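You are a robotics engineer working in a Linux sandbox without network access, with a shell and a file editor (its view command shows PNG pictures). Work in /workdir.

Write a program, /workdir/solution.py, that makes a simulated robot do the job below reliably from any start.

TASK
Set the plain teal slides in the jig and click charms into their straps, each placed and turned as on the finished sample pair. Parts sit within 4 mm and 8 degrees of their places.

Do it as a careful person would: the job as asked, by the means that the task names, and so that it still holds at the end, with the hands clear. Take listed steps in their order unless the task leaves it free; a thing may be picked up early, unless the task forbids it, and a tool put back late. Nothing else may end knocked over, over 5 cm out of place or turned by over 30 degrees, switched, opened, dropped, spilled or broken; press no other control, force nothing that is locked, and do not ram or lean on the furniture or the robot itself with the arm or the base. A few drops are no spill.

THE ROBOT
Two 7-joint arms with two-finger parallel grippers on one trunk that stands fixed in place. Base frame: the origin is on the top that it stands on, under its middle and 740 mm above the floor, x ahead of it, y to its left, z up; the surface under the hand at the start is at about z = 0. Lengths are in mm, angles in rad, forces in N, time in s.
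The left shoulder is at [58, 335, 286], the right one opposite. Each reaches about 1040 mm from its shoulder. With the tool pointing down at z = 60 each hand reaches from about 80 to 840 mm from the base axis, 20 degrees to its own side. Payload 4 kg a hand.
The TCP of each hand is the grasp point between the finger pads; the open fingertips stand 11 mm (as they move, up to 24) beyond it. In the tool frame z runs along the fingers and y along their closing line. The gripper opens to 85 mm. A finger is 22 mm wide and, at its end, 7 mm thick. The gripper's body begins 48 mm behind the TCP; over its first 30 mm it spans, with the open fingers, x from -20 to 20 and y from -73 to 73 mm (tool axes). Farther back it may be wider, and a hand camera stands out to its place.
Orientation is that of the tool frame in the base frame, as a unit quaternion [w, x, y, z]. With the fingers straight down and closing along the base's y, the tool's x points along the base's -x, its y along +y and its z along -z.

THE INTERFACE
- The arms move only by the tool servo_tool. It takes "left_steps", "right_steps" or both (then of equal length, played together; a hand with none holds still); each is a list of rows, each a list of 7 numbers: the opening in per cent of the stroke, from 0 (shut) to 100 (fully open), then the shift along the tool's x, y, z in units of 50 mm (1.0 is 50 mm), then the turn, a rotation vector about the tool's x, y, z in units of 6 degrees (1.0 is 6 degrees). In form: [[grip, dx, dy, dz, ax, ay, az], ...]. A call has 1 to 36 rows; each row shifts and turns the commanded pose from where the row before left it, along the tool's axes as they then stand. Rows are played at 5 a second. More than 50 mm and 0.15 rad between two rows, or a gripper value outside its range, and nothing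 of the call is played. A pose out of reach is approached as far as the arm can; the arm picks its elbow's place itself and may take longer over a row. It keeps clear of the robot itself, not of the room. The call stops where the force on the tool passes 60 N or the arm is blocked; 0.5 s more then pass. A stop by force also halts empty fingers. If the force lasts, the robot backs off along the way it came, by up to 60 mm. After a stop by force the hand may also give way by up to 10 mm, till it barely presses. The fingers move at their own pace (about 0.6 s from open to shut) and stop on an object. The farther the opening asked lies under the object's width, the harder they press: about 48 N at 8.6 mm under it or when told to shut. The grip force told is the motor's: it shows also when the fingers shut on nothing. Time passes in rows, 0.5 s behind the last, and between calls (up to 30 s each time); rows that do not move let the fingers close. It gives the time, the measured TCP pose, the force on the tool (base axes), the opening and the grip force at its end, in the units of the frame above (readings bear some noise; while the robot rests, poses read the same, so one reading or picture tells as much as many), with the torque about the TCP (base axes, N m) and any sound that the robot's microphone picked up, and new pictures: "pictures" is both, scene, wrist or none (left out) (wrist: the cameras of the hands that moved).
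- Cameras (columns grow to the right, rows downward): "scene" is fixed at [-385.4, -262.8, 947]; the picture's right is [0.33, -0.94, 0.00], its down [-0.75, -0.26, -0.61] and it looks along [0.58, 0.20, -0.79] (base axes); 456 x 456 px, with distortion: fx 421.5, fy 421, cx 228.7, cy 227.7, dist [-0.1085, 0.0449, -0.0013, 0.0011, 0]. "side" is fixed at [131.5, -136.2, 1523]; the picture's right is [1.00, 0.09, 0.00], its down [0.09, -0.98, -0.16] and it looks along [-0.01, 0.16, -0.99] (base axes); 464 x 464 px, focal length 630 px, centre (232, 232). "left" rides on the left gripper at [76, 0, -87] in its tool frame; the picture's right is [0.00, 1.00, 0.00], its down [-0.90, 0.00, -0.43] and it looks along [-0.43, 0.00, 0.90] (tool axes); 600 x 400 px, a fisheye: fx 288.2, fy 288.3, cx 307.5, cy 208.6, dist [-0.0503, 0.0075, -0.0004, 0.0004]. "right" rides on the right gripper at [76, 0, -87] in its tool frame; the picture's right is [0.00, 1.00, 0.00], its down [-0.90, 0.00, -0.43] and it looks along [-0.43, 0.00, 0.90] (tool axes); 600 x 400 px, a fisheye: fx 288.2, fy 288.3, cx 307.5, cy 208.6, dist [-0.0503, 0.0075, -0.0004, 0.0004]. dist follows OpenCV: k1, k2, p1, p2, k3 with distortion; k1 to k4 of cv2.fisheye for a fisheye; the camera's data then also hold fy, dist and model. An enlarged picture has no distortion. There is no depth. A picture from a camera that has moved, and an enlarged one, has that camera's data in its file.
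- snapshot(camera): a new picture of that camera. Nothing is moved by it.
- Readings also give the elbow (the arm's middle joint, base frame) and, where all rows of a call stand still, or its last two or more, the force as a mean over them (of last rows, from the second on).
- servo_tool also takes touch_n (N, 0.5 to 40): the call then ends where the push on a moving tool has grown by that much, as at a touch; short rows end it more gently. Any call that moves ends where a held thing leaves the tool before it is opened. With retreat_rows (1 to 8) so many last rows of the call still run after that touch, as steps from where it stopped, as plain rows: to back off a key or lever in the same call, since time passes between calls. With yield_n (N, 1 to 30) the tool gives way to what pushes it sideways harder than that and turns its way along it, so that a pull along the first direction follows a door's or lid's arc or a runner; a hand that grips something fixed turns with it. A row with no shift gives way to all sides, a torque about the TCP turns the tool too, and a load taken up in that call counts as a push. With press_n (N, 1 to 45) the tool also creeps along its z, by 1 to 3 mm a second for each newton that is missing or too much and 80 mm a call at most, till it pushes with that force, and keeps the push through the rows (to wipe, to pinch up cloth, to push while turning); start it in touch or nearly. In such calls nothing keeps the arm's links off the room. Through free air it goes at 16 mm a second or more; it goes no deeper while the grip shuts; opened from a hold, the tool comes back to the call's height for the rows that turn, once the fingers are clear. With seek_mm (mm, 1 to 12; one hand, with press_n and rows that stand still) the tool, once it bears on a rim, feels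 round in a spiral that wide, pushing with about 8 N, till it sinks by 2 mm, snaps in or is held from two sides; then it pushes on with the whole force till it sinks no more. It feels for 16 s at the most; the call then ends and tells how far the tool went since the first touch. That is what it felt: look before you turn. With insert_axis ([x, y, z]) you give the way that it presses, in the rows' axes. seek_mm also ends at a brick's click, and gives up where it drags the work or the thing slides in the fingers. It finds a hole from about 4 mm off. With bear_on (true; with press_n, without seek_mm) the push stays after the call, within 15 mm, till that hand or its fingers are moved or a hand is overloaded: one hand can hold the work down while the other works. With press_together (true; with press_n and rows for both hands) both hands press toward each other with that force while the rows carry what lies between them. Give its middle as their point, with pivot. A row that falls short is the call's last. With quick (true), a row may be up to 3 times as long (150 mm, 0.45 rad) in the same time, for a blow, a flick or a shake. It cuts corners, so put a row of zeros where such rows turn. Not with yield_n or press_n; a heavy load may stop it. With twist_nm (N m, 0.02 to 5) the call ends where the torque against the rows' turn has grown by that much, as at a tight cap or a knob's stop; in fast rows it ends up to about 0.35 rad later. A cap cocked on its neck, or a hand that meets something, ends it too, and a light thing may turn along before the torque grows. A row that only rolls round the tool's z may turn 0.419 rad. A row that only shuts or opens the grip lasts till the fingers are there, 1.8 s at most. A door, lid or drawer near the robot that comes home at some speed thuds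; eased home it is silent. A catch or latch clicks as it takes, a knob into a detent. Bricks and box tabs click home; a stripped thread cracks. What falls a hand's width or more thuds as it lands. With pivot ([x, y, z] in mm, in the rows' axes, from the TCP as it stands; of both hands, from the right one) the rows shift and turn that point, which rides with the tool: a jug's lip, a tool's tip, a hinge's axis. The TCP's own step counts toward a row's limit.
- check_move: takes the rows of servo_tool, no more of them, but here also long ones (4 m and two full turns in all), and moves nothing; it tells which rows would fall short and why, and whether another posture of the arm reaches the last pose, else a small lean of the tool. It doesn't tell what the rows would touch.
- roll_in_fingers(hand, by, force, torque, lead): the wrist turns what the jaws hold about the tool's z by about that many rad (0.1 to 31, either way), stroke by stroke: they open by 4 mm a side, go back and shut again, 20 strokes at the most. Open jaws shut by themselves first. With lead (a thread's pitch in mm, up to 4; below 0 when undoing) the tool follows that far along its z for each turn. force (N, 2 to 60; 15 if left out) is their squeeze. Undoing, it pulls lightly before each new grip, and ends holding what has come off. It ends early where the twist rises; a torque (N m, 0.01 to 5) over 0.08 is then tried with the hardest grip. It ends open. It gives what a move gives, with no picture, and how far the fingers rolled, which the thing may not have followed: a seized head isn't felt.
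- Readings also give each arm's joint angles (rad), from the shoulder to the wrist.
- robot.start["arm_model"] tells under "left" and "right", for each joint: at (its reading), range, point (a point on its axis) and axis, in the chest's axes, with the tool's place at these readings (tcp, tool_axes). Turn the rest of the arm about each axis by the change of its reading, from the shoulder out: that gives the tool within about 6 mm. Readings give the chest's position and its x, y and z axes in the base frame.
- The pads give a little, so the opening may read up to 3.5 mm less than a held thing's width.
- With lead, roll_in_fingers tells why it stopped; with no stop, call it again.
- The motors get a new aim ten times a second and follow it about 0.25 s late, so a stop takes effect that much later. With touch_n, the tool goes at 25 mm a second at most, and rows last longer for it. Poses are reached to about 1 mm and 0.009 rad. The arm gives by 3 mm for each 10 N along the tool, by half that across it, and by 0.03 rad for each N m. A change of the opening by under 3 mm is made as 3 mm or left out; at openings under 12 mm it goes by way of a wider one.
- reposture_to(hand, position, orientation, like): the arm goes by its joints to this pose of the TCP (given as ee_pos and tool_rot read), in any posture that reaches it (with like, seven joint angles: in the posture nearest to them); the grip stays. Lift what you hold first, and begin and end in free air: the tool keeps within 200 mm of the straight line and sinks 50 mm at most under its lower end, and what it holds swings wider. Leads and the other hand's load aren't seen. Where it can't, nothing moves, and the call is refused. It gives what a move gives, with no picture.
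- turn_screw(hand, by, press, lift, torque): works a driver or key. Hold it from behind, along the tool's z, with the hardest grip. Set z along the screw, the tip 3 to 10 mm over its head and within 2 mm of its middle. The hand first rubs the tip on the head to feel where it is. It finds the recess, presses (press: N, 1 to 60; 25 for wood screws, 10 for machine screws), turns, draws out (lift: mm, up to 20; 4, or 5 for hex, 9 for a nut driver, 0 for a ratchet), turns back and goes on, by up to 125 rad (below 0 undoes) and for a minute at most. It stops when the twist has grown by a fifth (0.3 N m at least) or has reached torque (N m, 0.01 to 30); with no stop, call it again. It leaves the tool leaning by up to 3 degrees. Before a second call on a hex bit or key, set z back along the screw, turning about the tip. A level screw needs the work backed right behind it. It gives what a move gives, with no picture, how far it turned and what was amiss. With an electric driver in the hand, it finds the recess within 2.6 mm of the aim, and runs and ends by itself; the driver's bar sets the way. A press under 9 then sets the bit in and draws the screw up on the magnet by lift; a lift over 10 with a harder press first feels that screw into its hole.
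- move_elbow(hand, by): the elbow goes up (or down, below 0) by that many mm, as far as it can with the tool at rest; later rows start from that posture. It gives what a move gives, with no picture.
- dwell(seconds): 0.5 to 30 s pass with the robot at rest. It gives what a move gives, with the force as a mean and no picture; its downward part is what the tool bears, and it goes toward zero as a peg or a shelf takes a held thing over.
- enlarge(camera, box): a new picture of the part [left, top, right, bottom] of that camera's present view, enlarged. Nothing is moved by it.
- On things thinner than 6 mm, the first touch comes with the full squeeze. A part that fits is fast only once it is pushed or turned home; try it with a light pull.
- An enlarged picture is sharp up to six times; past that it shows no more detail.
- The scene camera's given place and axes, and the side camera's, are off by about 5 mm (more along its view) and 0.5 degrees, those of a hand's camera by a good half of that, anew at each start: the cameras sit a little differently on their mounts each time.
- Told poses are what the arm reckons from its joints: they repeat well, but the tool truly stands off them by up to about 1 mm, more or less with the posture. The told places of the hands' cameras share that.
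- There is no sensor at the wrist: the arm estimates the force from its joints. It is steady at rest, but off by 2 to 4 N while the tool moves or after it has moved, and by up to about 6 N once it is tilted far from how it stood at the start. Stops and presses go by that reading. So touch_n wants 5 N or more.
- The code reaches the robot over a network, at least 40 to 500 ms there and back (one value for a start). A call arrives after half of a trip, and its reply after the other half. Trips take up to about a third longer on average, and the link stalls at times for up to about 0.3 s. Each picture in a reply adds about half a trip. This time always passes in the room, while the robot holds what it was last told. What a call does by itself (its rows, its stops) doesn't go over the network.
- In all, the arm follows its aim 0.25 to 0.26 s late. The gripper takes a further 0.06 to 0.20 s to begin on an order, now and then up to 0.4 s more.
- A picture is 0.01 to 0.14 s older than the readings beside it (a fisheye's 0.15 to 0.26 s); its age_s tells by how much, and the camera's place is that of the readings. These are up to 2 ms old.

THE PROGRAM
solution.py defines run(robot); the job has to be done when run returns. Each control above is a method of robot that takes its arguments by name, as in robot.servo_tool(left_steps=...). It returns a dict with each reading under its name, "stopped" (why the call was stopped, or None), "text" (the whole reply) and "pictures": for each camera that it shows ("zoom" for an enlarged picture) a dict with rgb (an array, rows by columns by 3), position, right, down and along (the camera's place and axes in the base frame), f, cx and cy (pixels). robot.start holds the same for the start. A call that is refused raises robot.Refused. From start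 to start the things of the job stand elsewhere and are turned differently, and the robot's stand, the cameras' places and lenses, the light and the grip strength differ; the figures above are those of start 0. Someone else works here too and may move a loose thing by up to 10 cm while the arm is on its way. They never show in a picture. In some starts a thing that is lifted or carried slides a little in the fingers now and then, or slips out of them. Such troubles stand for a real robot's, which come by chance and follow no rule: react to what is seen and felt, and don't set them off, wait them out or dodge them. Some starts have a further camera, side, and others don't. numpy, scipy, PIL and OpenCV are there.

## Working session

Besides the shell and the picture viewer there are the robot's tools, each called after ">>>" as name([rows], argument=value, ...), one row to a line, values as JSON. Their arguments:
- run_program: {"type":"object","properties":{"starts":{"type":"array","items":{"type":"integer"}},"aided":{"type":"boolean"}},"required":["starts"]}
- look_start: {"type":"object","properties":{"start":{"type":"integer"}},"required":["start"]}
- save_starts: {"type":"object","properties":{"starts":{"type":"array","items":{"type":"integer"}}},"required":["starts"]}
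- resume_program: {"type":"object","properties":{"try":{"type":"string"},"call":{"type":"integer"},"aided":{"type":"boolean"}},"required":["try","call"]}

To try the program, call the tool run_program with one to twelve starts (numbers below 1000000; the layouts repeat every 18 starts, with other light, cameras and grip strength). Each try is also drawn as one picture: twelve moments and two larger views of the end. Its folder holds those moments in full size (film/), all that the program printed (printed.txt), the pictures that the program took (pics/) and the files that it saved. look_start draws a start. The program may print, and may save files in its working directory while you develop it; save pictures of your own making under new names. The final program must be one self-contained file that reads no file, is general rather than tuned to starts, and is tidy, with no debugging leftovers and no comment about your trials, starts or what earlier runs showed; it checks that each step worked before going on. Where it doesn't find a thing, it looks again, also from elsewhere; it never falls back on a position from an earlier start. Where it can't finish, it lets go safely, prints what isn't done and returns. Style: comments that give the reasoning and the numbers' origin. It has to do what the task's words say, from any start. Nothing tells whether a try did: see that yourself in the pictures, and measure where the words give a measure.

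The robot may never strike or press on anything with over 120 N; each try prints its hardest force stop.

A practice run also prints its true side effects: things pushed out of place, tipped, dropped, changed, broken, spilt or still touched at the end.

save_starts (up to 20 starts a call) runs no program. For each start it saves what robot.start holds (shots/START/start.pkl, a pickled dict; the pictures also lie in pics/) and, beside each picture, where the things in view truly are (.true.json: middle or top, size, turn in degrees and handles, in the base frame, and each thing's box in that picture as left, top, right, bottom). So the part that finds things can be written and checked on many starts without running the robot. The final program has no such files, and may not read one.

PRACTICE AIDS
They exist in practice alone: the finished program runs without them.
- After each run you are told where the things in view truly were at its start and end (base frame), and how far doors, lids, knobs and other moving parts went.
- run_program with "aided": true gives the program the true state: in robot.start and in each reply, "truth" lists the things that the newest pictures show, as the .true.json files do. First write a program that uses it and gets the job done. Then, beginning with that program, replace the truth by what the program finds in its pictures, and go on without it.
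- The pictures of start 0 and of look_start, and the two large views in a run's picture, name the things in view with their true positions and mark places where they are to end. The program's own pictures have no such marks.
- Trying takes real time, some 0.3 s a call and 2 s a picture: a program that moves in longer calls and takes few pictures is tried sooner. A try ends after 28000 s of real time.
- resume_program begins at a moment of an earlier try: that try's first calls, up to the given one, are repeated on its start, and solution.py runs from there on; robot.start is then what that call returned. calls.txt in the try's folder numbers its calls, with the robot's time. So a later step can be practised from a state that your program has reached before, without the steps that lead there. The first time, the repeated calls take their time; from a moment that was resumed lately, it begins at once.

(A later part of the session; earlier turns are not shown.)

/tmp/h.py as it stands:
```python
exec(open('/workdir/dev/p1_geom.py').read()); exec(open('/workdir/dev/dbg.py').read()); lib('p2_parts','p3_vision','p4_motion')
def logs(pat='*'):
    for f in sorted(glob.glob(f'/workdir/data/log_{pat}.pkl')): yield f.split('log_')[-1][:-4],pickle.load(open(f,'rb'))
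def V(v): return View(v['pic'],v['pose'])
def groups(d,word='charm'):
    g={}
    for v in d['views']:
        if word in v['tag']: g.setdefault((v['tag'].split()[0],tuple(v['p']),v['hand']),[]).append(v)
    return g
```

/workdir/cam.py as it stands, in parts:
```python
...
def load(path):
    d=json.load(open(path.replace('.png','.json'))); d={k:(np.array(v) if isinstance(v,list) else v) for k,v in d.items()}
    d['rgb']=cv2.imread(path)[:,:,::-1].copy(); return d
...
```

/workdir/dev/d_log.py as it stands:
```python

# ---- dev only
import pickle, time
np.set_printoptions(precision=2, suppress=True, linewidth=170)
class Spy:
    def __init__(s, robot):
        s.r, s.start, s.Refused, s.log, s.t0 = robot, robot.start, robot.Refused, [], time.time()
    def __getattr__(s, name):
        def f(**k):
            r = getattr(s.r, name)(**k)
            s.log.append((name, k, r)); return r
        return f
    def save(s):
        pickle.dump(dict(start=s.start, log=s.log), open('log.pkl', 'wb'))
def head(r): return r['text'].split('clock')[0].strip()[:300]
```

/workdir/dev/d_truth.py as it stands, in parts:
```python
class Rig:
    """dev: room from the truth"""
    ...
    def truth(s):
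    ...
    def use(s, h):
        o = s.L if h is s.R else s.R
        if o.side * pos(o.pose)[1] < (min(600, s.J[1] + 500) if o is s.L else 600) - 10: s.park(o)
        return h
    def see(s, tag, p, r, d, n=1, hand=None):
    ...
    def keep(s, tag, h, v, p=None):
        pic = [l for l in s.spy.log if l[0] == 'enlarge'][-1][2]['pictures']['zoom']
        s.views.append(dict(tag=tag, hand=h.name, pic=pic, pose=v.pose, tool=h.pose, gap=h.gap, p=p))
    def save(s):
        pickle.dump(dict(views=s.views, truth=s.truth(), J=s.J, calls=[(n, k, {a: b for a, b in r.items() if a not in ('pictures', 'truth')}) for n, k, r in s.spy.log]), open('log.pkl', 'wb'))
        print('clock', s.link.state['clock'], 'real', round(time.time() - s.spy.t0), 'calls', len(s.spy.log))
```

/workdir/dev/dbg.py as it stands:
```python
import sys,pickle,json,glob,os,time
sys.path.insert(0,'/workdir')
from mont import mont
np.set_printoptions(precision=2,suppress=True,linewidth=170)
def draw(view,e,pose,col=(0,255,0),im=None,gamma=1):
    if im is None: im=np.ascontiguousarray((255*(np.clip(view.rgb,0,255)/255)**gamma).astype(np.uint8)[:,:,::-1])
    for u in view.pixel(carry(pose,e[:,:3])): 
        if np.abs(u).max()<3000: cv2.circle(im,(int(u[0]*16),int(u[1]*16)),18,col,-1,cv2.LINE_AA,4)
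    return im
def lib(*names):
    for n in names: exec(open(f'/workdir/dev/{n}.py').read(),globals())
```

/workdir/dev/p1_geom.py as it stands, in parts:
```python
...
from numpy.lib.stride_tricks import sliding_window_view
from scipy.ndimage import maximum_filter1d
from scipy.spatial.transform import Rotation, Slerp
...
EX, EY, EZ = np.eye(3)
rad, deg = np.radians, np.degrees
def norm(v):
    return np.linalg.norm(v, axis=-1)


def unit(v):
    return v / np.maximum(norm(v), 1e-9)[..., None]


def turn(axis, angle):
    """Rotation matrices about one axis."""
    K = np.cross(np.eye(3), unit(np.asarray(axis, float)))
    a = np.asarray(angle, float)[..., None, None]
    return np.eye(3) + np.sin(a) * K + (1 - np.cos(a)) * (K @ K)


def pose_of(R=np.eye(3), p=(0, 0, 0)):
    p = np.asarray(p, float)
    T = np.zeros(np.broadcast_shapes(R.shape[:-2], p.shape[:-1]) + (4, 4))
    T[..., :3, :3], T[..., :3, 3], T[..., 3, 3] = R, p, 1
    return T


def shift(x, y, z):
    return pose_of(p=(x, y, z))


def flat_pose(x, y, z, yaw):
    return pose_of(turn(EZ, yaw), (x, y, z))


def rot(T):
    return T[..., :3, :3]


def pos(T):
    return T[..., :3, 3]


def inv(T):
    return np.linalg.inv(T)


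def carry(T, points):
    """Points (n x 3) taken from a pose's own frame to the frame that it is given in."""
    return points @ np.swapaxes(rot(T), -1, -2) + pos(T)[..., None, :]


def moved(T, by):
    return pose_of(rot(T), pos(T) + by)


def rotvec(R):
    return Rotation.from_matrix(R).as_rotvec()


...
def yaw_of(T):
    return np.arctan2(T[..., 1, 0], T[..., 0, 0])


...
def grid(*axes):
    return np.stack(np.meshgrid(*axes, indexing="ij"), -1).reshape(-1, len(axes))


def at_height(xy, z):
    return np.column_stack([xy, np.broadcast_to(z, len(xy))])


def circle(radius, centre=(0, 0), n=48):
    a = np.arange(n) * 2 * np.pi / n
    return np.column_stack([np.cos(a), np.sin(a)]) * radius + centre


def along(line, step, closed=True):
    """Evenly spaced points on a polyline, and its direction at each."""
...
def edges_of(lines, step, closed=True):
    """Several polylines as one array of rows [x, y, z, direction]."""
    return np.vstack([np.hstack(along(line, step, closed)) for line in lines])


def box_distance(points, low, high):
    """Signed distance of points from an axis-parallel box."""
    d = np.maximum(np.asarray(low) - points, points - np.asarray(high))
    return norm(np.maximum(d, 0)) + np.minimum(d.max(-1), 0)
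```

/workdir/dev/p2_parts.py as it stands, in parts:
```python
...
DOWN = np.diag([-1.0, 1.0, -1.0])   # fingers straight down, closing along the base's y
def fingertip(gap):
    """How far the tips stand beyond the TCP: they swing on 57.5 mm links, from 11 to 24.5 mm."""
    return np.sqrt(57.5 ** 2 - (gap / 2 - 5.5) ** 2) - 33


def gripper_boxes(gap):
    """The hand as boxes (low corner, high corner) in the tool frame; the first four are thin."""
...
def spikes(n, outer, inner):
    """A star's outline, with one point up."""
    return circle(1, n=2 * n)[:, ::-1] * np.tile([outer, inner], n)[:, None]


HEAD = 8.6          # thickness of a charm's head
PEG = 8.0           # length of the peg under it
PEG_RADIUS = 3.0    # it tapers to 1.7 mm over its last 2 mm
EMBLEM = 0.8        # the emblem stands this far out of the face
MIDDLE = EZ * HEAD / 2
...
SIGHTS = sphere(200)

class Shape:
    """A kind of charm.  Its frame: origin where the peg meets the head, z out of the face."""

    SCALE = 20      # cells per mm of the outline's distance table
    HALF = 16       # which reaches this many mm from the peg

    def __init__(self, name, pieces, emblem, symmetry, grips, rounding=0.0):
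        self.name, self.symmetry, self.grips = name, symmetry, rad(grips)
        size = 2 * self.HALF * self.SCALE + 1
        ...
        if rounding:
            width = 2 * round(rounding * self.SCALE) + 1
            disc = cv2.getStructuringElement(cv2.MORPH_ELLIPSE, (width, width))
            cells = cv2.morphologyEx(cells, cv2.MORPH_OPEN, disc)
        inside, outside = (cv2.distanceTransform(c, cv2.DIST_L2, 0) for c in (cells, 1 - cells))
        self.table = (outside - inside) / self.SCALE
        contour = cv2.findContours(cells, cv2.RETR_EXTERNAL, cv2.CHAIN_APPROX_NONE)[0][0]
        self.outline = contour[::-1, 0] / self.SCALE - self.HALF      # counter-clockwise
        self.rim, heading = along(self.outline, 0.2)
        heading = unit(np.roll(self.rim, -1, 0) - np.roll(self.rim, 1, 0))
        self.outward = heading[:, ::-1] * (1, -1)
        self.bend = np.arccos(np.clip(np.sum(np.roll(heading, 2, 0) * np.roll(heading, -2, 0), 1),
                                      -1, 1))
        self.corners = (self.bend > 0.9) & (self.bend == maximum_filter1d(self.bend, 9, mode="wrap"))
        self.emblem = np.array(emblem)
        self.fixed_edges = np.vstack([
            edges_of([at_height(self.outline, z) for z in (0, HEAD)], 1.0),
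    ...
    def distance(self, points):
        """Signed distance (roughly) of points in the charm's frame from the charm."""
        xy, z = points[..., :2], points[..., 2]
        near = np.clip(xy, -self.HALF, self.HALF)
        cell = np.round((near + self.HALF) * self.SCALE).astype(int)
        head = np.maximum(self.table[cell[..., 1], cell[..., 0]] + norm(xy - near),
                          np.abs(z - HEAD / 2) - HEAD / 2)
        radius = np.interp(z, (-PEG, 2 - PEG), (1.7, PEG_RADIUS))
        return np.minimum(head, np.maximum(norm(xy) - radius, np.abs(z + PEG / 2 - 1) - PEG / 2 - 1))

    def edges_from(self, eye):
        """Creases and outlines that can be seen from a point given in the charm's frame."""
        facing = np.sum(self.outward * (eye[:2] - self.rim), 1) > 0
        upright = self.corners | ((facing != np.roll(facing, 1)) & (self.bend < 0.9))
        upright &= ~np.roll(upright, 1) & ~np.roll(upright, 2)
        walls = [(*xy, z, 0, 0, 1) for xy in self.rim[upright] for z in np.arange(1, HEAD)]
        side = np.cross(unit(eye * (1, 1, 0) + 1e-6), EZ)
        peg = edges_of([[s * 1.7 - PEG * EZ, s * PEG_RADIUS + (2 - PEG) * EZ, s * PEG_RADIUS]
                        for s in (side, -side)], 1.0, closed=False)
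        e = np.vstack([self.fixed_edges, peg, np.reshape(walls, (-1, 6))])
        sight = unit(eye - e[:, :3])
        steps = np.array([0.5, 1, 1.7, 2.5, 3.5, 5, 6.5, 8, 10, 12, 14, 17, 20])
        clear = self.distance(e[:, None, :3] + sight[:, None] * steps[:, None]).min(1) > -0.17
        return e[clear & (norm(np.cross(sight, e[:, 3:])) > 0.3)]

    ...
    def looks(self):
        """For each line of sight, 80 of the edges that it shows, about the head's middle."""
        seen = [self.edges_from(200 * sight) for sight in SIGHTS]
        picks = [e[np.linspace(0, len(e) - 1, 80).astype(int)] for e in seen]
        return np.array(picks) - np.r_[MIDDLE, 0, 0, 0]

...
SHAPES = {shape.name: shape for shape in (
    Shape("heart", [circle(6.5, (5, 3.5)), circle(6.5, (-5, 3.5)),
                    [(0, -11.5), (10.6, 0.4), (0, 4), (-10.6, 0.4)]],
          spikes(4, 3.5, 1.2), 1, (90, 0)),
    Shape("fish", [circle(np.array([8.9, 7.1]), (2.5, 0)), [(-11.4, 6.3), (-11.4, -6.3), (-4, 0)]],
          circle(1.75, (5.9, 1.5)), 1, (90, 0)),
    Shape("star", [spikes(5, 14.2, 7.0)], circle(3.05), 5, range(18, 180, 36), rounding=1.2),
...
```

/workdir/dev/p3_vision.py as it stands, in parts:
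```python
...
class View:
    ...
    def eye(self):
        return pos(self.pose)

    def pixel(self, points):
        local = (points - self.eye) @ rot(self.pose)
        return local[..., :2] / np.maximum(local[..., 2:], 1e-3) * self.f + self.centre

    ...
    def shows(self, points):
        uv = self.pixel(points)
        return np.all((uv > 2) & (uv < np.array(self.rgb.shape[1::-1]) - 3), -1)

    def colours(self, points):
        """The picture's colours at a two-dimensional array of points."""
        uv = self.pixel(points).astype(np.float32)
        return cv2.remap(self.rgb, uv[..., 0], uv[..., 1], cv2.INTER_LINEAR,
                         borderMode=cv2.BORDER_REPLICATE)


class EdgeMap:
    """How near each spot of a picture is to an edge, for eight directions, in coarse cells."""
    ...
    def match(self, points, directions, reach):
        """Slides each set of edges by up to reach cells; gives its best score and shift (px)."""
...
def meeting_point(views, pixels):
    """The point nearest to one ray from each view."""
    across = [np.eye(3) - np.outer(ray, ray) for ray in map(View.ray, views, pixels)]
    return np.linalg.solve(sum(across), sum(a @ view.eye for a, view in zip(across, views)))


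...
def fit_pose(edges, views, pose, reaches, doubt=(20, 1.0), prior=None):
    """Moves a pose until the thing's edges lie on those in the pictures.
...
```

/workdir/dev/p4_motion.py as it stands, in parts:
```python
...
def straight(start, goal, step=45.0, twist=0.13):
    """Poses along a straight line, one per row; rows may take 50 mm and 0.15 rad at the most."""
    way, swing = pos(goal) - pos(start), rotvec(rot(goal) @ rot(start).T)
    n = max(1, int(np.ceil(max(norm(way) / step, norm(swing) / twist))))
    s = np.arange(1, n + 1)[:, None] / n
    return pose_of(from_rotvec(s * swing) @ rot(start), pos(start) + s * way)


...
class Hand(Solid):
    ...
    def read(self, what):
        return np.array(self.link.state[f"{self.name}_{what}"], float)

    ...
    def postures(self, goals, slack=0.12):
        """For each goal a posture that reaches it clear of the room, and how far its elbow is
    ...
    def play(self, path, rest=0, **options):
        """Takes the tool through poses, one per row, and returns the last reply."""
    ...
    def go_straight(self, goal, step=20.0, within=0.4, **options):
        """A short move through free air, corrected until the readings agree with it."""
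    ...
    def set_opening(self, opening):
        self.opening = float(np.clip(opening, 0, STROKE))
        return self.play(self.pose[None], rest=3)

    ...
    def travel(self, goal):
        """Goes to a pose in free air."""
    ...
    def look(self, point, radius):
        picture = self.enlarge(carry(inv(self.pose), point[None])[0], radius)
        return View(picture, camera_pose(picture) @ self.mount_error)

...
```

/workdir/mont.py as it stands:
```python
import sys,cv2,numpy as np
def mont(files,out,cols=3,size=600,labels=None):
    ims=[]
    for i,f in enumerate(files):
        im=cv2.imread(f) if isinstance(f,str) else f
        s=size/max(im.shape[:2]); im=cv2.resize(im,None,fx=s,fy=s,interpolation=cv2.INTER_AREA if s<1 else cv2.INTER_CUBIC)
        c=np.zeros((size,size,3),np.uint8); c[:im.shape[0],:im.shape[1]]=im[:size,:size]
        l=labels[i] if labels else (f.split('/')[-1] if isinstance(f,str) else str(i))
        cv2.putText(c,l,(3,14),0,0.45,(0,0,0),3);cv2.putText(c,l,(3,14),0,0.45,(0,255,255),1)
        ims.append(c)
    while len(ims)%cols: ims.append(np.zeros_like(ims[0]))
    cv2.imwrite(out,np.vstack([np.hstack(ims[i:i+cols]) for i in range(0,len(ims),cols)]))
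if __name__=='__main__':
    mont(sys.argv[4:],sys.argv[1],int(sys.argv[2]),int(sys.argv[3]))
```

```bash
cd /workdir && python - <<'EOF'
s=open('/workdir/dev/p2_parts.py').read()
s=s.replace("HEAD = 8.6 ","HEAD = 8.9 ").replace("EMBLEM = 0.8 ","EMBLEM = 0.7 ").replace("1.7","1.8").replace("spikes(4, 3.5, 1.2), 1, (90, 0)","spikes(4, 3.7, 1.35), 1, (90, 0, 41.7, 138.3)").replace("circle(1.75, (5.9, 1.5))","circle(1.9, (5.95, 1.65))").replace("[0.5, 1, 1.8, 2.5","[0.5, 1, 1.7, 2.5")
open('/workdir/dev/p2_parts.py','w').write(s)
EOF
grep -n "1\.8" dev/p2_parts.py | head; cat > /tmp/t.py <<'EOF'
exec(open('/tmp/h.py').read())
ims=[]
for n,d in logs():
    for v in d['views']:
        if 'plain' in v['tag'] and len(ims)<4: ims.append(v['pic']['rgb'][:,:,::-1].copy())
    if n.endswith('t7'):
        ex=[v['pic']['rgb'][:,:,::-1].copy() for v in d['views'] if v['tag'] in('samples','jig')]
mont(ims+ex,'/tmp/a.png',3,600)
EOF
python /tmp/t.py
```

```text
65:PEG_RADIUS = 3.0    # it tapers to 1.8 mm over its last 2 mm
109:            edges_of([at_height(self.emblem, HEAD + EMBLEM), at_height(circle(1.8), -PEG),
113:                                 for r, z in ((1.8, -PEG), (PEG_RADIUS, 2 - PEG), (PEG_RADIUS, -3))]
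123:        radius = np.interp(z, (-PEG, 2 - PEG), (1.8, PEG_RADIUS))
133:        peg = edges_of([[s * 1.8 - PEG * EZ, s * PEG_RADIUS + (2 - PEG) * EZ, s * PEG_RADIUS]
165:          circle(1.85, (5.9, 1.5)), 1, (90, 0)),
```

View /tmp/a.png

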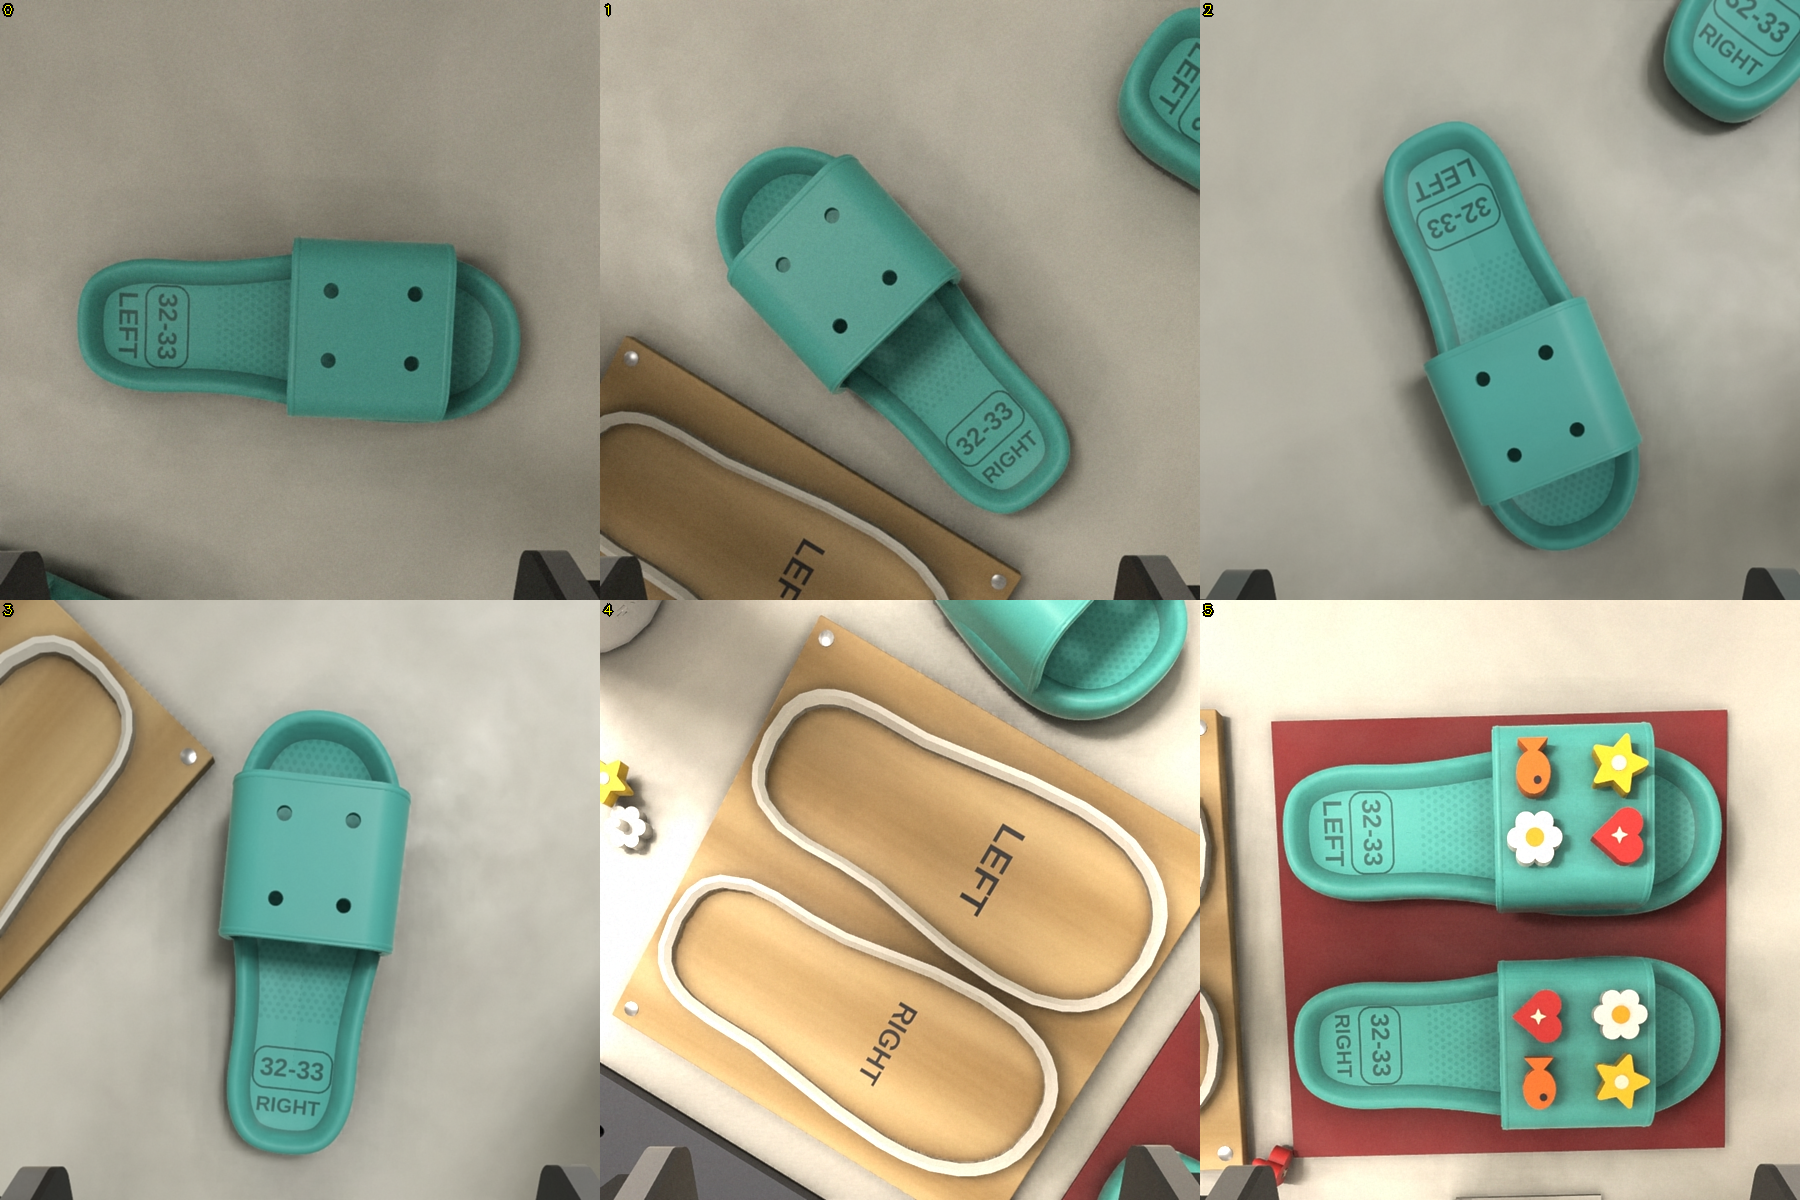

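```bash
cd /workdir && sed -i 's/circle(1.85, (5.9, 1.5))/circle(1.9, (5.95, 1.65))/' dev/p2_parts.py && cat >> /tmp/h.py <<'EOF'
def flat(view,T,xr,yr,res):
    X=grid(np.arange(yr[1],yr[0],-res),np.arange(xr[0],xr[1],res))[:,::-1].reshape(-1,len(np.arange(xr[0],xr[1],res)),2)
    P=np.dstack([X,np.zeros(X.shape[:2])])@rot(T).T+pos(T)
    return view.colours(P),view.shows(P)
def gridded(im,xr,yr,res,step=10):
    im=np.ascontiguousarray(np.clip(im,0,255).astype(np.uint8)[:,:,::-1])
    for a in range(-500,500,step):
        x=int(round((a-xr[0])/res)); y=int(round((yr[1]-a)/res))
        if 0<=x<im.shape[1]: im[::4,x]=(255,0,255); cv2.putText(im,str(a),(x+2,12),0,.35,(0,0,255))
        if 0<=y<im.shape[0]: im[y,::4]=(255,0,255); cv2.putText(im,str(a),(2,y-2),0,.35,(0,0,255))
    return im
EOF
cat > /tmp/t.py <<'EOF'
exec(open('/tmp/h.py').read())
HOLES=np.array([(15,15),(15,-15),(51,15),(51,-15.)])
he=edges_of([at_height(circle(3.35,h),60) for h in HOLES],1)
res=.25; A=0;B=0;C=0;n1=n2=0; 
for n,d in logs():
    for v in d['views']:
        if 'plain' in v['tag']:
            tr=[x for x in d['truth'] if x['name']==v['tag']][0]; view=V(v)
            T0=flat_pose(*tr['centre'][:2],0,rad(tr['yaw']+90))
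            T,sh=fit_pose(lambda *_:he,[view],T0,(3,2,1,1),((5,5,.1),(.001,.001,.1)))
            side=1 if 'left' in v['tag'] else -1
            print(n,side,pos(inv(T0)@T),deg(yaw_of(inv(T0)@T)).round(1),round(sh,2),unit(carry(inv(T),view.eye[None])[0]))
            if sh>.6:
                a=flat(view,T@shift(0,0,11),(-115,115),(-50,50),res)[0]; b=flat(view,T@shift(0,0,60),(-115,115),(-50,50),res)[0]
                A=A+a[::side]; B=B+b[::side]; n1+=1
        if v['tag']=='jig':
            a,m=flat(V(v),pose_of(p=d['J']+(0,0,13)),(-130,130),(-130,130),.3); C=C+a*m[...,None]; n2=n2+m[...,None]
cv2.imwrite('/tmp/a.png',np.hstack([np.pad(np.vstack([gridded(x/n1,(-115,115),(-50,50),res) for x in (A,B)]),((0,67),(0,0),(0,0))),gridded(C/n2,(-130,130),(-130,130),.3,20)]))
pickle.dump((A/n1,B/n1,C/n2),open('/tmp/avg.pkl','wb'))
EOF
python /tmp/t.py
```

```text
007_start1 1 [-0.3   0.58 -0.01] -0.6 1.0 [ 0.02 -0.08  1.  ]
007_start1 -1 [ 0.   -0.38 -0.02] 0.1 0.99 [-0.11 -0.02  0.99]
007_start10 1 [-0.53 -0.22 -0.01] -0.2 0.88 [0.08 0.05 1.  ]
007_start10 -1 [-0.77 -0.07 -0.02] -0.4 0.98 [-0.06 -0.01  1.  ]
007_start12 1 [-0.84  0.91 -0.01] -0.2 0.92 [-0.07 -0.01  1.  ]
007_start12 -1 [-2.09 -0.63 -0.01] 0.2 0.94 [ 0.03 -0.09  1.  ]
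007_start14 1 [-0.23 -0.71 -0.01] -0.2 1.0 [-0.01 -0.08  1.  ]
007_start14 -1 [ 0.2   0.53 -0.02] -0.2 1.0 [0.07 0.04 1.  ]
007_start15 1 [ 0.7   0.77 -0.01] -0.2 1.0 [ 0.02 -0.24  0.97]
007_start15 -1 [ 0.17 -0.02 -0.01] -0.2 0.9 [0.05 0.06 1.  ]
007_start17 1 [-0.82  1.19 -0.02] 0.0 1.0 [-0.04  0.15  0.99]
007_start17 -1 [ 0.45 -0.54 -0.02] 0.3 1.0 [0.06 0.04 1.  ]
007_start7 1 [-1.19  0.7  -0.02] 0.3 1.0 [0.09 0.04 1.  ]
007_start7 -1 [-1.06  0.92 -0.02] -0.2 1.0 [-0.07  0.2   0.98]
007_start9 1 [ 0.19  1.03 -0.02] 0.4 0.99 [ 0.1  -0.04  0.99]
007_start9 -1 [-1.6  -0.82 -0.02] 0.4 1.0 [ 0.  -0.1  1. ]
```

View /tmp/a.png

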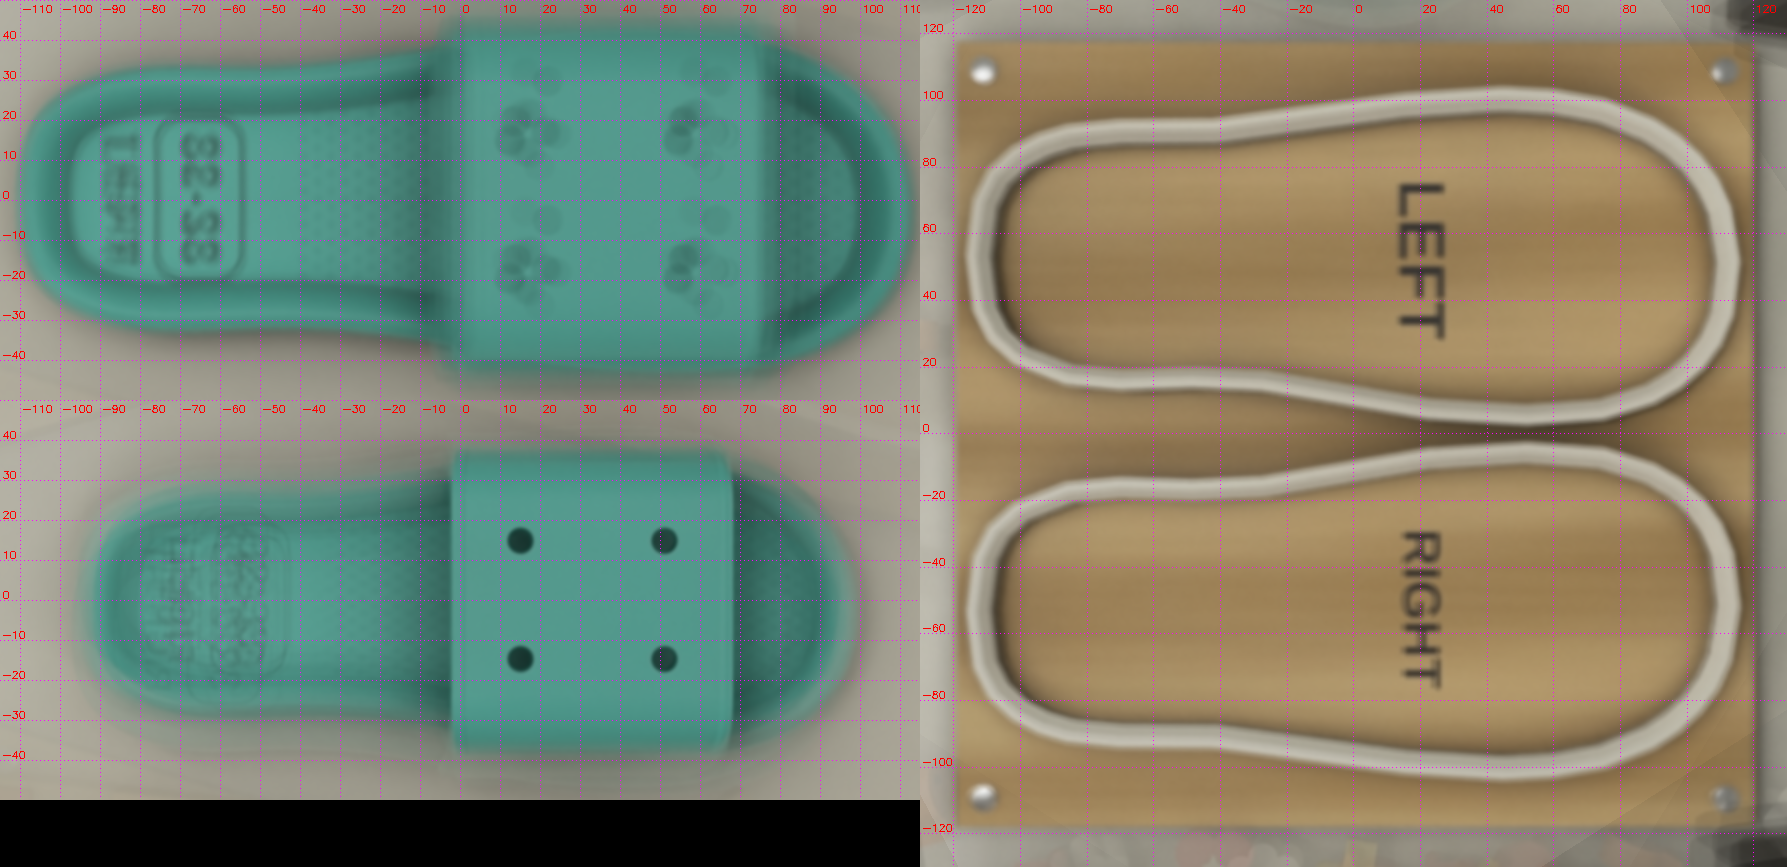

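```bash
cd /workdir && cat > /tmp/t.py <<'EOF'
exec(open('/tmp/h.py').read())
A,B,C=pickle.load(open('/tmp/avg.pkl','rb'))
C=C.astype(np.float32); sat=(C[...,0]-C[...,2])/C[...,0]
m=(sat<.28).astype(np.uint8); m[:95]=0; m[433:]=0; m[:,:42]=0; m[:,826:]=0
cs,hi=cv2.findContours(m,cv2.RETR_CCOMP,cv2.CHAIN_APPROX_NONE)
cs=sorted(cs,key=cv2.contourArea)[-2:]
for c in cs:
    xy=np.c_[c[:,0,0]*.3-130,130-c[:,0,1]*.3-53]; print(xy.min(0),xy.max(0))
rim=xy
t=(A[...,1]-A[...,0])/A[...,1]; m=(t>.22).astype(np.uint8)
c=max(cv2.findContours(m,cv2.RETR_EXTERNAL,cv2.CHAIN_APPROX_NONE)[0],key=len); sl=np.c_[c[:,0,0]*.25-115,50-c[:,0,1]*.25]
for x in (-110,-105,-100,-90,-80,-70,-60,-45,-30,-15,0,15,30,45,60,75,85,95,105,110):
    f=lambda p:(p[abs(p[:,0]-x)<.4,1].max(initial=-99).round(1),p[abs(p[:,0]-x)<.4,1].min(initial=99).round(1))
    print(x,*f(rim),'|',*f(sl))
print(sl.min(0),sl.max(0))
print(cv2.approxPolyDP((rim*10).astype(np.float32),5,True)[:,0].round()/10)
EOF
python /tmp/t.py | tr '\n' ';' | sed 's/ \+/ /g'
```

```text
[-107.8 -44.2] [108.2 43.1];[-116.5 -51.1] [116. 48.5];-110 26.6 -25.3 | 10.0 -8.5;-105 31.4 -30.1 | 22.2 -21.0;-100 35.0 -33.4 | 26.5 -25.2;-90 38.9 -37.3 | 31.0 -30.0;-80 40.7 -39.4 | 33.2 -32.2;-70 41.6 -40.3 | 33.8 -32.8;-60 41.6 -40.0 | 33.5 -32.5;-45 41.6 -39.7 | 33.8 -32.0;-30 43.4 -40.6 | 35.0 -32.5;-15 45.5 -42.7 | 37.0 -34.2;0 47.6 -45.1 | 44.8 -42.8;15 48.5 -47.8 | 45.0 -43.5;30 48.5 -49.6 | 45.0 -43.5;45 48.5 -50.5 | 45.0 -43.8;60 48.5 -50.5 | 44.8 -43.8;75 47.9 -49.3 | 43.2 -42.5;85 44.0 -46.3 | 36.8 -39.2;95 38.9 -41.8 | 31.5 -34.8;105 30.2 -34.3 | 22.5 -26.8;110 23.6 -28.0 | 14.2 -19.0;[-110.25 -43.75] [113. 45.];[[ 116. 1.1]; [ 113.6 14.9]; [ 109.4 24.2]; [ 104.6 30.8]; [ 99.5 35.6]; [ 89. 42.5]; [ 77.9 47. ]; [ 72.2 48.5]; [ 6.8 48.5]; [ -42.7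 41.6]; [ -71.8 41.6]; [ -83.2 40.4]; [ -94.9 37.4]; [-103.3 32.9]; [-110.5 25.7]; [-114.7 16.7]; [-116.5 -1.3]; [-114.7 -15.4]; [-109.9 -25.3]; [-102.4 -32.2]; [ -87.1 -38.5]; [ -71.8 -40.3]; [ -44.8 -39.7]; [ -26.8 -40.6]; [ 23. -49.3]; [ 52.1 -51.1]; [ 75.2 -49.3]; [ 90.2 -44.5]; [ 99.8 -38.8]; [ 105.5 -33.7]; [ 110.6 -26.8]; [ 113.9 -19. ]; [ 116. -4.6]];
```

```bash
cd /workdir && python - <<'EOF'
s=open('/workdir/dev/p2_parts.py').read()
a=s.index('class Shape:'); b=s.index('        self.rim, heading = along(')
s=s[:a]+'''class Outline:
    """A flat figure made of polygons, with a table of the signed distance from its border."""

    def __init__(self, pieces, half, scale, rounding=0.0):
        self.half, self.scale = half, scale     # the table's reach in mm, and its cells per mm
        cells = np.zeros((2 * half * scale + 1,) * 2, np.uint8)
        for piece in pieces:
            corners = np.round((np.array(piece) + half) * scale * 16).astype(np.int32)
            cv2.fillPoly(cells, [corners], 1, shift=4)
        if rounding:
            disc = cv2.getStructuringElement(cv2.MORPH_ELLIPSE, (2 * round(rounding * scale) + 1,) * 2)
            cells = cv2.morphologyEx(cells, cv2.MORPH_OPEN, disc)
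        inside, outside = (cv2.distanceTransform(c, cv2.DIST_L2, 0) for c in (cells, 1 - cells))
        self.table = (outside - inside) / scale

    def border(self, level=0.0):
        """The line at that distance from the border, counter-clockwise."""
        inside = (self.table < level).astype(np.uint8)
        contour = cv2.findContours(inside, cv2.RETR_EXTERNAL, cv2.CHAIN_APPROX_NONE)[0][0]
        return gaussian_filter1d(contour[::-1, 0] / self.scale - self.half, 2, 0, mode="wrap")

    def distance(self, xy):
        near = np.clip(xy, -self.half, self.half)
        cell = np.round((near + self.half) * self.scale).astype(int)
        return self.table[cell[..., 1], cell[..., 0]] + norm(xy - near)


class Shape:
    """A kind of charm.  Its frame: origin where the peg meets the head, z out of the face."""

    def __init__(self, name, pieces, emblem, symmetry, grips, rounding=0.0):
        self.name, self.symmetry, self.grips = name, symmetry, rad(grips)
        self.figure = Outline(pieces, 16, 20, rounding)
        self.outline = self.figure.border()
'''+s[b:]
s=s.replace('''        near = np.clip(xy, -self.HALF, self.HALF)
        cell = np.round((near + self.HALF) * self.SCALE).astype(int)
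        head = np.maximum(self.table[cell[..., 1], cell[..., 0]] + norm(xy - near),
                          np.abs(z - HEAD / 2) - HEAD / 2)
''','''        head = np.maximum(self.figure.distance(xy), np.abs(z - HEAD / 2) - HEAD / 2)
''')
s+='''
# A slide's frame: origin under its middle, x towards the toes.  The outline is that of the rim
# round the jig's left pocket, as rows [x, outer side, inner side]; a sole is 8.7 mm smaller.
RIM = np.array([(-116.4, 1, -1), (-114.7, 16.5, -15.5), (-110, 26.2, -25.3), (-102.5, 33.2, -32.2),
                (-88, 39.2, -38.3), (-72, 41.4, -40.5), (-44, 41.4, -39.9), (-27, 43.7, -40.8),
                (0, 47.6, -45.3), (23, 50.2, -49.4), (50, 51.1, -51.2), (75, 47.7, -49.4),
                (90, 42, -44.6), (100, 35.2, -38.8), (110, 23.5, -27.8), (114, 14, -19), (116.2, 0, -4)])
FOOT = Outline([np.vstack([RIM[:, :2], RIM[::-1, ::2]])], 125, 4)
SOLE = -8.7
STRAP_TOP = 60.0
STRAP_ENDS = (-2.3, 68.5)
HOLES = at_height(grid((15, 51), (-15, 15)), STRAP_TOP)
HOLE_RADIUS = 3.35
'''
open('/workdir/dev/p2_parts.py','w').write(s)
s=open('/workdir/dev/p1_geom.py').read()
s=s.replace('import maximum_filter1d','import gaussian_filter1d, maximum_filter1d')
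open('/workdir/dev/p1_geom.py','w').write(s)
s=open('/workdir/dev/p3_vision.py').read()
s+='''

def search_charm(shape, views, centre):
    """Tries a shape in all attitudes near a point; gives the best pose and its share of edges."""
    R, total, spots = shape.attitudes, 0, []
    for view in views:
        e = shape.looks[np.argmax((view.eye - centre) @ R @ SIGHTS.T, 1)]
        near = EdgeMap(view, view.f / norm(view.eye - centre))
        score, by = near.match(carry(pose_of(R, centre), e[..., :3]), carry(pose_of(R), e[..., 3:]), 5)
        total, spots = total + score, spots + [by + view.pixel(centre)]
    fits = []
    for _ in range(8):
        i = np.argmax(total)
        pose = pose_of(R[i], meeting_point(views, [spot[i] for spot in spots]) - R[i] @ MIDDLE)
        fits.append(fit_pose(shape.edges, views, pose, (2.5, 1.5, 1, 0.6)))
        total[np.einsum("nij,ij->n", R, R[i]) > 1 + 2 * np.cos(rad(25))] = 0
    return max(fits, key=lambda fit: fit[1])
'''
open('/workdir/dev/p3_vision.py','w').write(s)
EOF
cat >> dev/d_truth.py <<'EOF'
    def tr(s, name, near=None):
        c = [k for k in s.truth() if k['name'].startswith(name)]
        return min(c, key=lambda k: norm(np.subtract(k['centre'][:2], near))) if near else c[-1]
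    def shot(s, tag, h, p, r):
        v = h.look(np.array(p, float), r); s.keep(tag, h, v, p); return v
    def charm(s, name, p, h):
        vs = s.see(name, p, 26, 190, 2, h); T, sh = search_charm(SHAPES[name], vs, np.array(p, float))
        print(name, 'at', pos(T), 'z axis', T[:3, 2], 'share', round(sh, 2), 'low', carry(T, SHAPES[name].skin)[:, 2].min().round(2)); return T
    def held(s, name, h, G):
        v = s.shot('held ' + name, h, pos(h.pose @ G), 22); S = SHAPES[name]; boxes = gripper_boxes(h.gap)[:4]; Ti = inv(h.pose)
        def edges(view, pose):
            e = S.edges(view, pose); p = carry(Ti @ pose, e[:, :3]); eye = carry(Ti, view.eye[None])[0]
            q = p[:, None] + unit(eye - p)[:, None] * np.arange(0, 40, 1.5)[:, None]
            return e[np.min([box_distance(q, *b) for b in boxes], 0).min(1) > .5]
        T, sh = fit_pose(edges, [v], h.pose @ G, (2.5, 1.5, 1, .6, .6), (2, .3)); s.views[-1]['fit'] = (edges(v, T), T)
        d = inv(G) @ Ti @ T; print('  held off', pos(d), deg(rotvec(rot(d))), round(sh, 2), 'gap', h.gap); return Ti @ T
def say(tag, h, r):
    print(tag, pos(h.pose), 'F', h.read('force'), 'gap', h.gap, 'grip', h.read('gripper_force'), r['stopped'], head(r))
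HOLE_EDGES = edges_of([at_height(circle(HOLE_RADIUS, h[:2]), 60) for h in HOLES], .7)
EOF
cat > dev/x4.py <<'EOF'
def run(robot):
    g = Rig(robot); J = g.J; L, R = g.L, g.R
    try:
        g.use(L); S = g.slides['right']
        v, = g.see('slide', pos(S.pose) + (0, 0, 30), 125, 320, 1, L)
        S.pose, sh = fit_pose(lambda *_: HOLE_EDGES, [v], S.pose, (3, 2, 1, 1), ((5, 5, .1), (.001, .001, .1))); print('slide', pos(S.pose), sh)
        G = pose_of(turn(EZ, rad(90)) @ DOWN, (33, 0, 58)); T = S.pose @ G
        L.travel(moved(T, 45 * EZ)); print('travel err', pos(inv(moved(T, 45 * EZ)) @ L.pose))
        r = L.play(straight(L.pose, T, 20), rest=1); print('err', pos(inv(T) @ L.pose), deg(rotvec(rot(inv(T) @ L.pose))))
        for i in range(3):
            r = L.play(straight(L.pose, T, 20), rest=1); print('err', pos(inv(T) @ L.pose), deg(rotvec(rot(inv(T) @ L.pose))))
        say('close', L, L.set_opening(66))
        L.go_straight(moved(T, 40 * EZ)); g.room.solids.remove(S)
        P = pose_of(p=J + (0, -53, 9.5)); L.travel(moved(P @ G, 30 * EZ))
        v = g.shot('slide held', L, pos(L.pose), 60); Th, sh = fit_pose(lambda *_: HOLE_EDGES, [v], L.pose @ inv(G), (3, 2, 1, .6), (3, .05))
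        d = G @ inv(L.pose) @ Th; print('held', inv(G) is None, pos(inv(L.pose @ inv(G)) @ Th), deg(rotvec(rot(inv(L.pose @ inv(G)) @ Th))), sh)
        L.go_straight(moved(P @ G, 8 * EZ))
        say('down', L, L.play(straight(L.pose, moved(P @ G, -4 * EZ), 2), touch_n=8))
        say('open', L, L.set_opening(85)); L.go_straight(moved(L.pose, 50 * EZ)); S.pose = P; g.room.solids.append(S)
        g.use(R); vs = g.see('seated', pos(P) + (33, 0, 60), 45, 200, 2, R)
        S.pose, sh = fit_pose(lambda *_: HOLE_EDGES, vs, P, (3, 2, 1, .6), (5, .02)); print('seated', pos(S.pose) - pos(P), deg(rotvec(rot(S.pose))), sh)
        C = g.charm('star', (247, -239, 11), R)
        best = None
        for k in range(10):
            Gc = pose_of(turn(EZ, rad(36 * k)) @ DOWN, (0, 0, 1.5 + fingertip(22)))
            Gc = Gc @ shift(0, 1.2 * (1 if k % 2 == 0 else -1) * 1, 0)
            q, sw = R.postures((C @ Gc)[None]); c = np.abs(q[0] - R.q).sum() + sw[0]
            if best is None or c < best[0]: best = c, Gc
        Gc = best[1]; T = C @ Gc
        R.set_opening(32); R.travel(T @ shift(0, 0, -30)); C = R.pose @ g.held('star', R, inv(R.pose) @ C); T = C @ Gc
        R.go_straight(T, 10); say('close', R, R.set_opening(0)); R.go_straight(T @ shift(0, 0, -30))
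        H = g.held('star', R, inv(Gc))
        goals = [S.pose @ pose_of(turn(EZ, rad(-90 + 72 * k)), (51, -15, 60)) @ inv(H) for k in range(5)]
        goal = min(goals, key=lambda T: np.abs(R.postures(T[None])[0][0] - R.q).sum())
        R.travel(moved(goal, 25 * EZ)); H2 = g.held('star', R, H); g.shot('above', R, pos(goal @ H), 50)
        R.go_straight(moved(goal, 10 * EZ), within=.2)
        for z in (8, 7, 6, 5, 4, 3, 2, 1, 0, -1, -2, -3):
            r = R.play(moved(R.pose, -1 * EZ)[None], rest=2); say('z %.1f' % (pos(R.pose) - pos(goal))[2], R, r)
            if r['stopped']: break
        g.held('star', R, H)
        say('open', R, R.set_opening(28)); R.go_straight(moved(R.pose, 35 * EZ))
        vs = g.see('done', pos(goal @ H), 30, 190, 2, R)
        T, sh = fit_pose(SHAPES['star'].edges, vs, goal @ H, (3, 2, 1, .6)); d = inv(goal @ H) @ T; print('final', pos(d), deg(rotvec(rot(d))), sh)
    finally:
        g.save()
EOF
dev/mk.sh p1_geom.py p2_parts.py p3_vision.py p4_motion.py d_log.py d_truth.py x4.py; python -c "import solution"
```

```text
(no output)
```

>>> run_program(starts=[0], aided=true)

```text
start 0: the program crashed; ended at 31 s after 18 calls; force stops 0; side effects: charm right is still touched; picture: runs/008_start0/film.png
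truly, at the start (base frame, mm): plain teal left-foot slide middle [387.0, 458.0, 30.0], turned 146.0 degrees; plain teal right-foot slide middle [234.0, 222.0, 30.0], turned -100.0 degrees; star charm middle [66.0, -211.0, 9.0], turned -134.0 degrees; heart charm middle [291.0, -288.0, 8.0], turned -41.0 degrees; fish charm middle [163.0, -286.0, 7.0], turned -37.0 degrees; flower charm middle [457.0, -95.0, 9.0], turned 46.0 degrees; flower charm middle [351.0, -90.0, 9.0], turned -42.0 degrees; star charm middle [247.0, -239.0, 9.0], turned -37.0 degrees; heart charm middle [155.0, -52.0, 11.0], turned -153.0 degrees; fish charm middle [190.0, -90.0, 7.0], turned -72.0 degrees; sample sign middle [584.0, -175.0, 46.0], turned -90.0 degrees; cloud charm middle [415.0, -186.0, 15.0], turned -150.0 degrees; sandal strap middle [485.0, -520.0, 35.0], turned -95.0 degrees; finished left-foot sample middle [575.0, 98.0, 38.0], turned -90.0 degrees; leaf charm middle [365.0, -135.0, 15.0], turned -75.0 degrees; left-foot massage sole middle [315.0, -445.0, 15.0], turned -92.0 degrees
truly, at the end (base frame, mm): plain teal left-foot slide middle [387.0, 458.0, 30.0], turned 146.0 degrees; plain teal right-foot slide middle [235.0, 222.0, 62.0], turned -99.0 degrees; star charm middle [66.0, -211.0, 9.0], turned -134.0 degrees; heart charm middle [291.0, -288.0, 8.0], turned -41.0 degrees; fish charm middle [163.0, -286.0, 7.0], turned -37.0 degrees; flower charm middle [457.0, -95.0, 9.0], turned 46.0 degrees; flower charm middle [351.0, -90.0, 9.0], turned -42.0 degrees; star charm middle [247.0, -239.0, 9.0], turned -37.0 degrees; heart charm middle [155.0, -52.0, 11.0], turned -153.0 degrees; fish charm middle [190.0, -90.0, 7.0], turned -72.0 degrees; small white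 knob middle [324.0, -561.0, 11.0], turned -90.0 degrees; large red knob middle [372.0, -561.0, 12.0], turned -90.0 degrees; ribbed green knob middle [276.0, -561.0, 11.0], turned -90.0 degrees; left knob tray middle [300.0, -585.0, 4.0], turned -90.0 degrees; sandal strap middle [485.0, -520.0, 35.0], turned -95.0 degrees; small white knob middle [228.0, -561.0, 11.0], turned -90.0 degrees
cal [1.0, 1.0] [array([-1.67, -0.22,  4.03]), array([-2.67,  0.65, -3.44])]
slide [232.19 222.07  -0.03] 1.0
travel err [0.41 0.97 0.46]
err [-0.81 -0.24  0.16] [0.25 0.06 0.18]
err [0.51 0.35 0.06] [-0.05  0.25 -0.14]
err [ 0.36 -1.15 -0.44] [-0.17 -0.15 -0.14]
err [-0.62  0.84 -0.14] [ 0.24 -0.1   0.27]
close [264.2 217.1  58.4] F [-0.9 -0.1  0.8] gap 66.3 grip 1.3 None 
clock 30.6 real 48 calls 18
Traceback (most recent call last):
  File "solution.py", line 993, in run
    L.go_straight(moved(T, 40 * EZ)); g.room.solids.remove(S)
    ~~~~~~~~~~~~~^^^^^^^^^^^^^^^^^^^
  File "solution.py", line 791, in go_straight
    raise Trouble(f"the {self.name} hand met something: {reply['stopped']}")
<run_path>.Trouble: the left hand met something: stopped in row 2 (left hand): the held thing left the tool; the commanded pose is now the measured one
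```

```bash
cd /workdir && ls runs/008_start0/film | head -20; cat > /tmp/calls.py <<'EOF'
import pickle,sys,numpy as np
d=pickle.load(open(sys.argv[1]+'/log.pkl','rb'))
for i,(n,k,r) in enumerate(d['calls']):
    if i+1>=int(sys.argv[2]) and i+1<=int(sys.argv[3]):
        h='left' if 'left_steps' in k or k.get('hand')=='left' else 'right'
        if n=='servo_tool': print(i+1,h[0],len(k[h+'_steps']),{a:b for a,b in k.items() if 'steps' not in a},r['clock'],r[h+'_ee_pos'],r[h+'_tool_rot'],r[h+'_force'],r[h+'_finger_gap'],r[h+'_gripper_force'],r['text'].split('clock')[0][:200].strip())
        else: print(i+1,n)
EOF
python /tmp/calls.py runs/008_start0 10 20; python -c "
import pickle;d=pickle.load(open('runs/008_start0/log.pkl','rb'));print(d['calls'][-2][2]['text'])"; python mont.py /tmp/a.png 3 500 $(ls runs/008_start0/film/*.png | tail -3)
```

```text
00_0s.png
01_7s.png
02_7s.png
03_12s.png
04_12s.png
05_18s.png
06_18s.png
07_24s.png
08_24s.png
09_30s.png
10_30s.png
11_31s.png
10 enlarge
11 l 6 {} 20.5 [263.7, 216.3, 102.5] [0.0, -0.644, 0.765, 0.003] [-1.1, -0.1, -0.7] 84.6 0.0 
12 l 4 {} 22.2 [265.1, 217.3, 57.8] [0.001, -0.644, 0.765, -0.002] [-1.6, 0.0, 0.3] 84.6 0.0 
13 l 2 {} 23.6 [264.3, 216.1, 57.9] [-0.002, -0.646, 0.763, -0.001] [-1.5, 0.4, -0.3] 84.6 0.0 
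14 l 2 {} 24.9 [265.8, 216.0, 58.4] [0.0, -0.646, 0.763, 0.002] [-1.9, 0.4, -0.8] 84.6 0.1 
15 l 2 {} 26.1 [264.0, 217.3, 58.1] [0.002, -0.643, 0.765, -0.001] [-1.3, -0.1, -0.3] 84.6 0.0 
16 l 4 {} 28.2 [264.2, 217.1, 58.4] [0.002, -0.644, 0.765, -0.001] [-0.9, -0.1, 0.8] 66.3 1.3 
17 l 3 {} 29.6 [264.4, 216.2, 97.8] [-0.001, -0.644, 0.765, -0.001] [-0.7, -0.6, -1.7] 65.9 1.2 
18 l 2 {} 30.6 [264.9, 216.8, 97.5] [-0.001, -0.647, 0.763, 0.0] [-1.4, -1.1, -0.4] 65.9 1.1 
clock: 29.6
left_ee_pos: [264.4, 216.2, 97.8]
left_tool_rot: [-0.001, -0.644, 0.765, -0.001]
left_force: [-0.7, -0.6, -1.7]
left_ft_torque: [0.07, -0.2, -0.14]
left_finger_gap: 65.9
left_gripper_force: 1.2
left_joint angles: [0.246, 0.269, -0.304, 2.457, 0.187, 0.433, 1.035]
left_elbow: [167.9, 309.0, 691.9]
right_ee_pos: [329.8, -600.2, 330.2]
right_tool_rot: [0.001, 0.706, 0.708, -0.001]
right_force: [1.1, -1.0, -0.6]
right_ft_torque: [0.27, 0.2, 0.1]
right_finger_gap: 40.6
right_gripper_force: 0.1
right_joint angles: [-1.405, 0.255, -0.792, 1.571, 0.185, 1.391, 2.168]
right_elbow: [69.9, -431.0, 694.0]
left joints allow a turn about the tool's z of: [3.665, -6.109]
chest position: [0.2, 0.1, 285.8]
chest axes: [[1.0, 0.0, 0.0], [0.0, 1.0, 0.0], [0.0, 0.0, 1.0]]
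```

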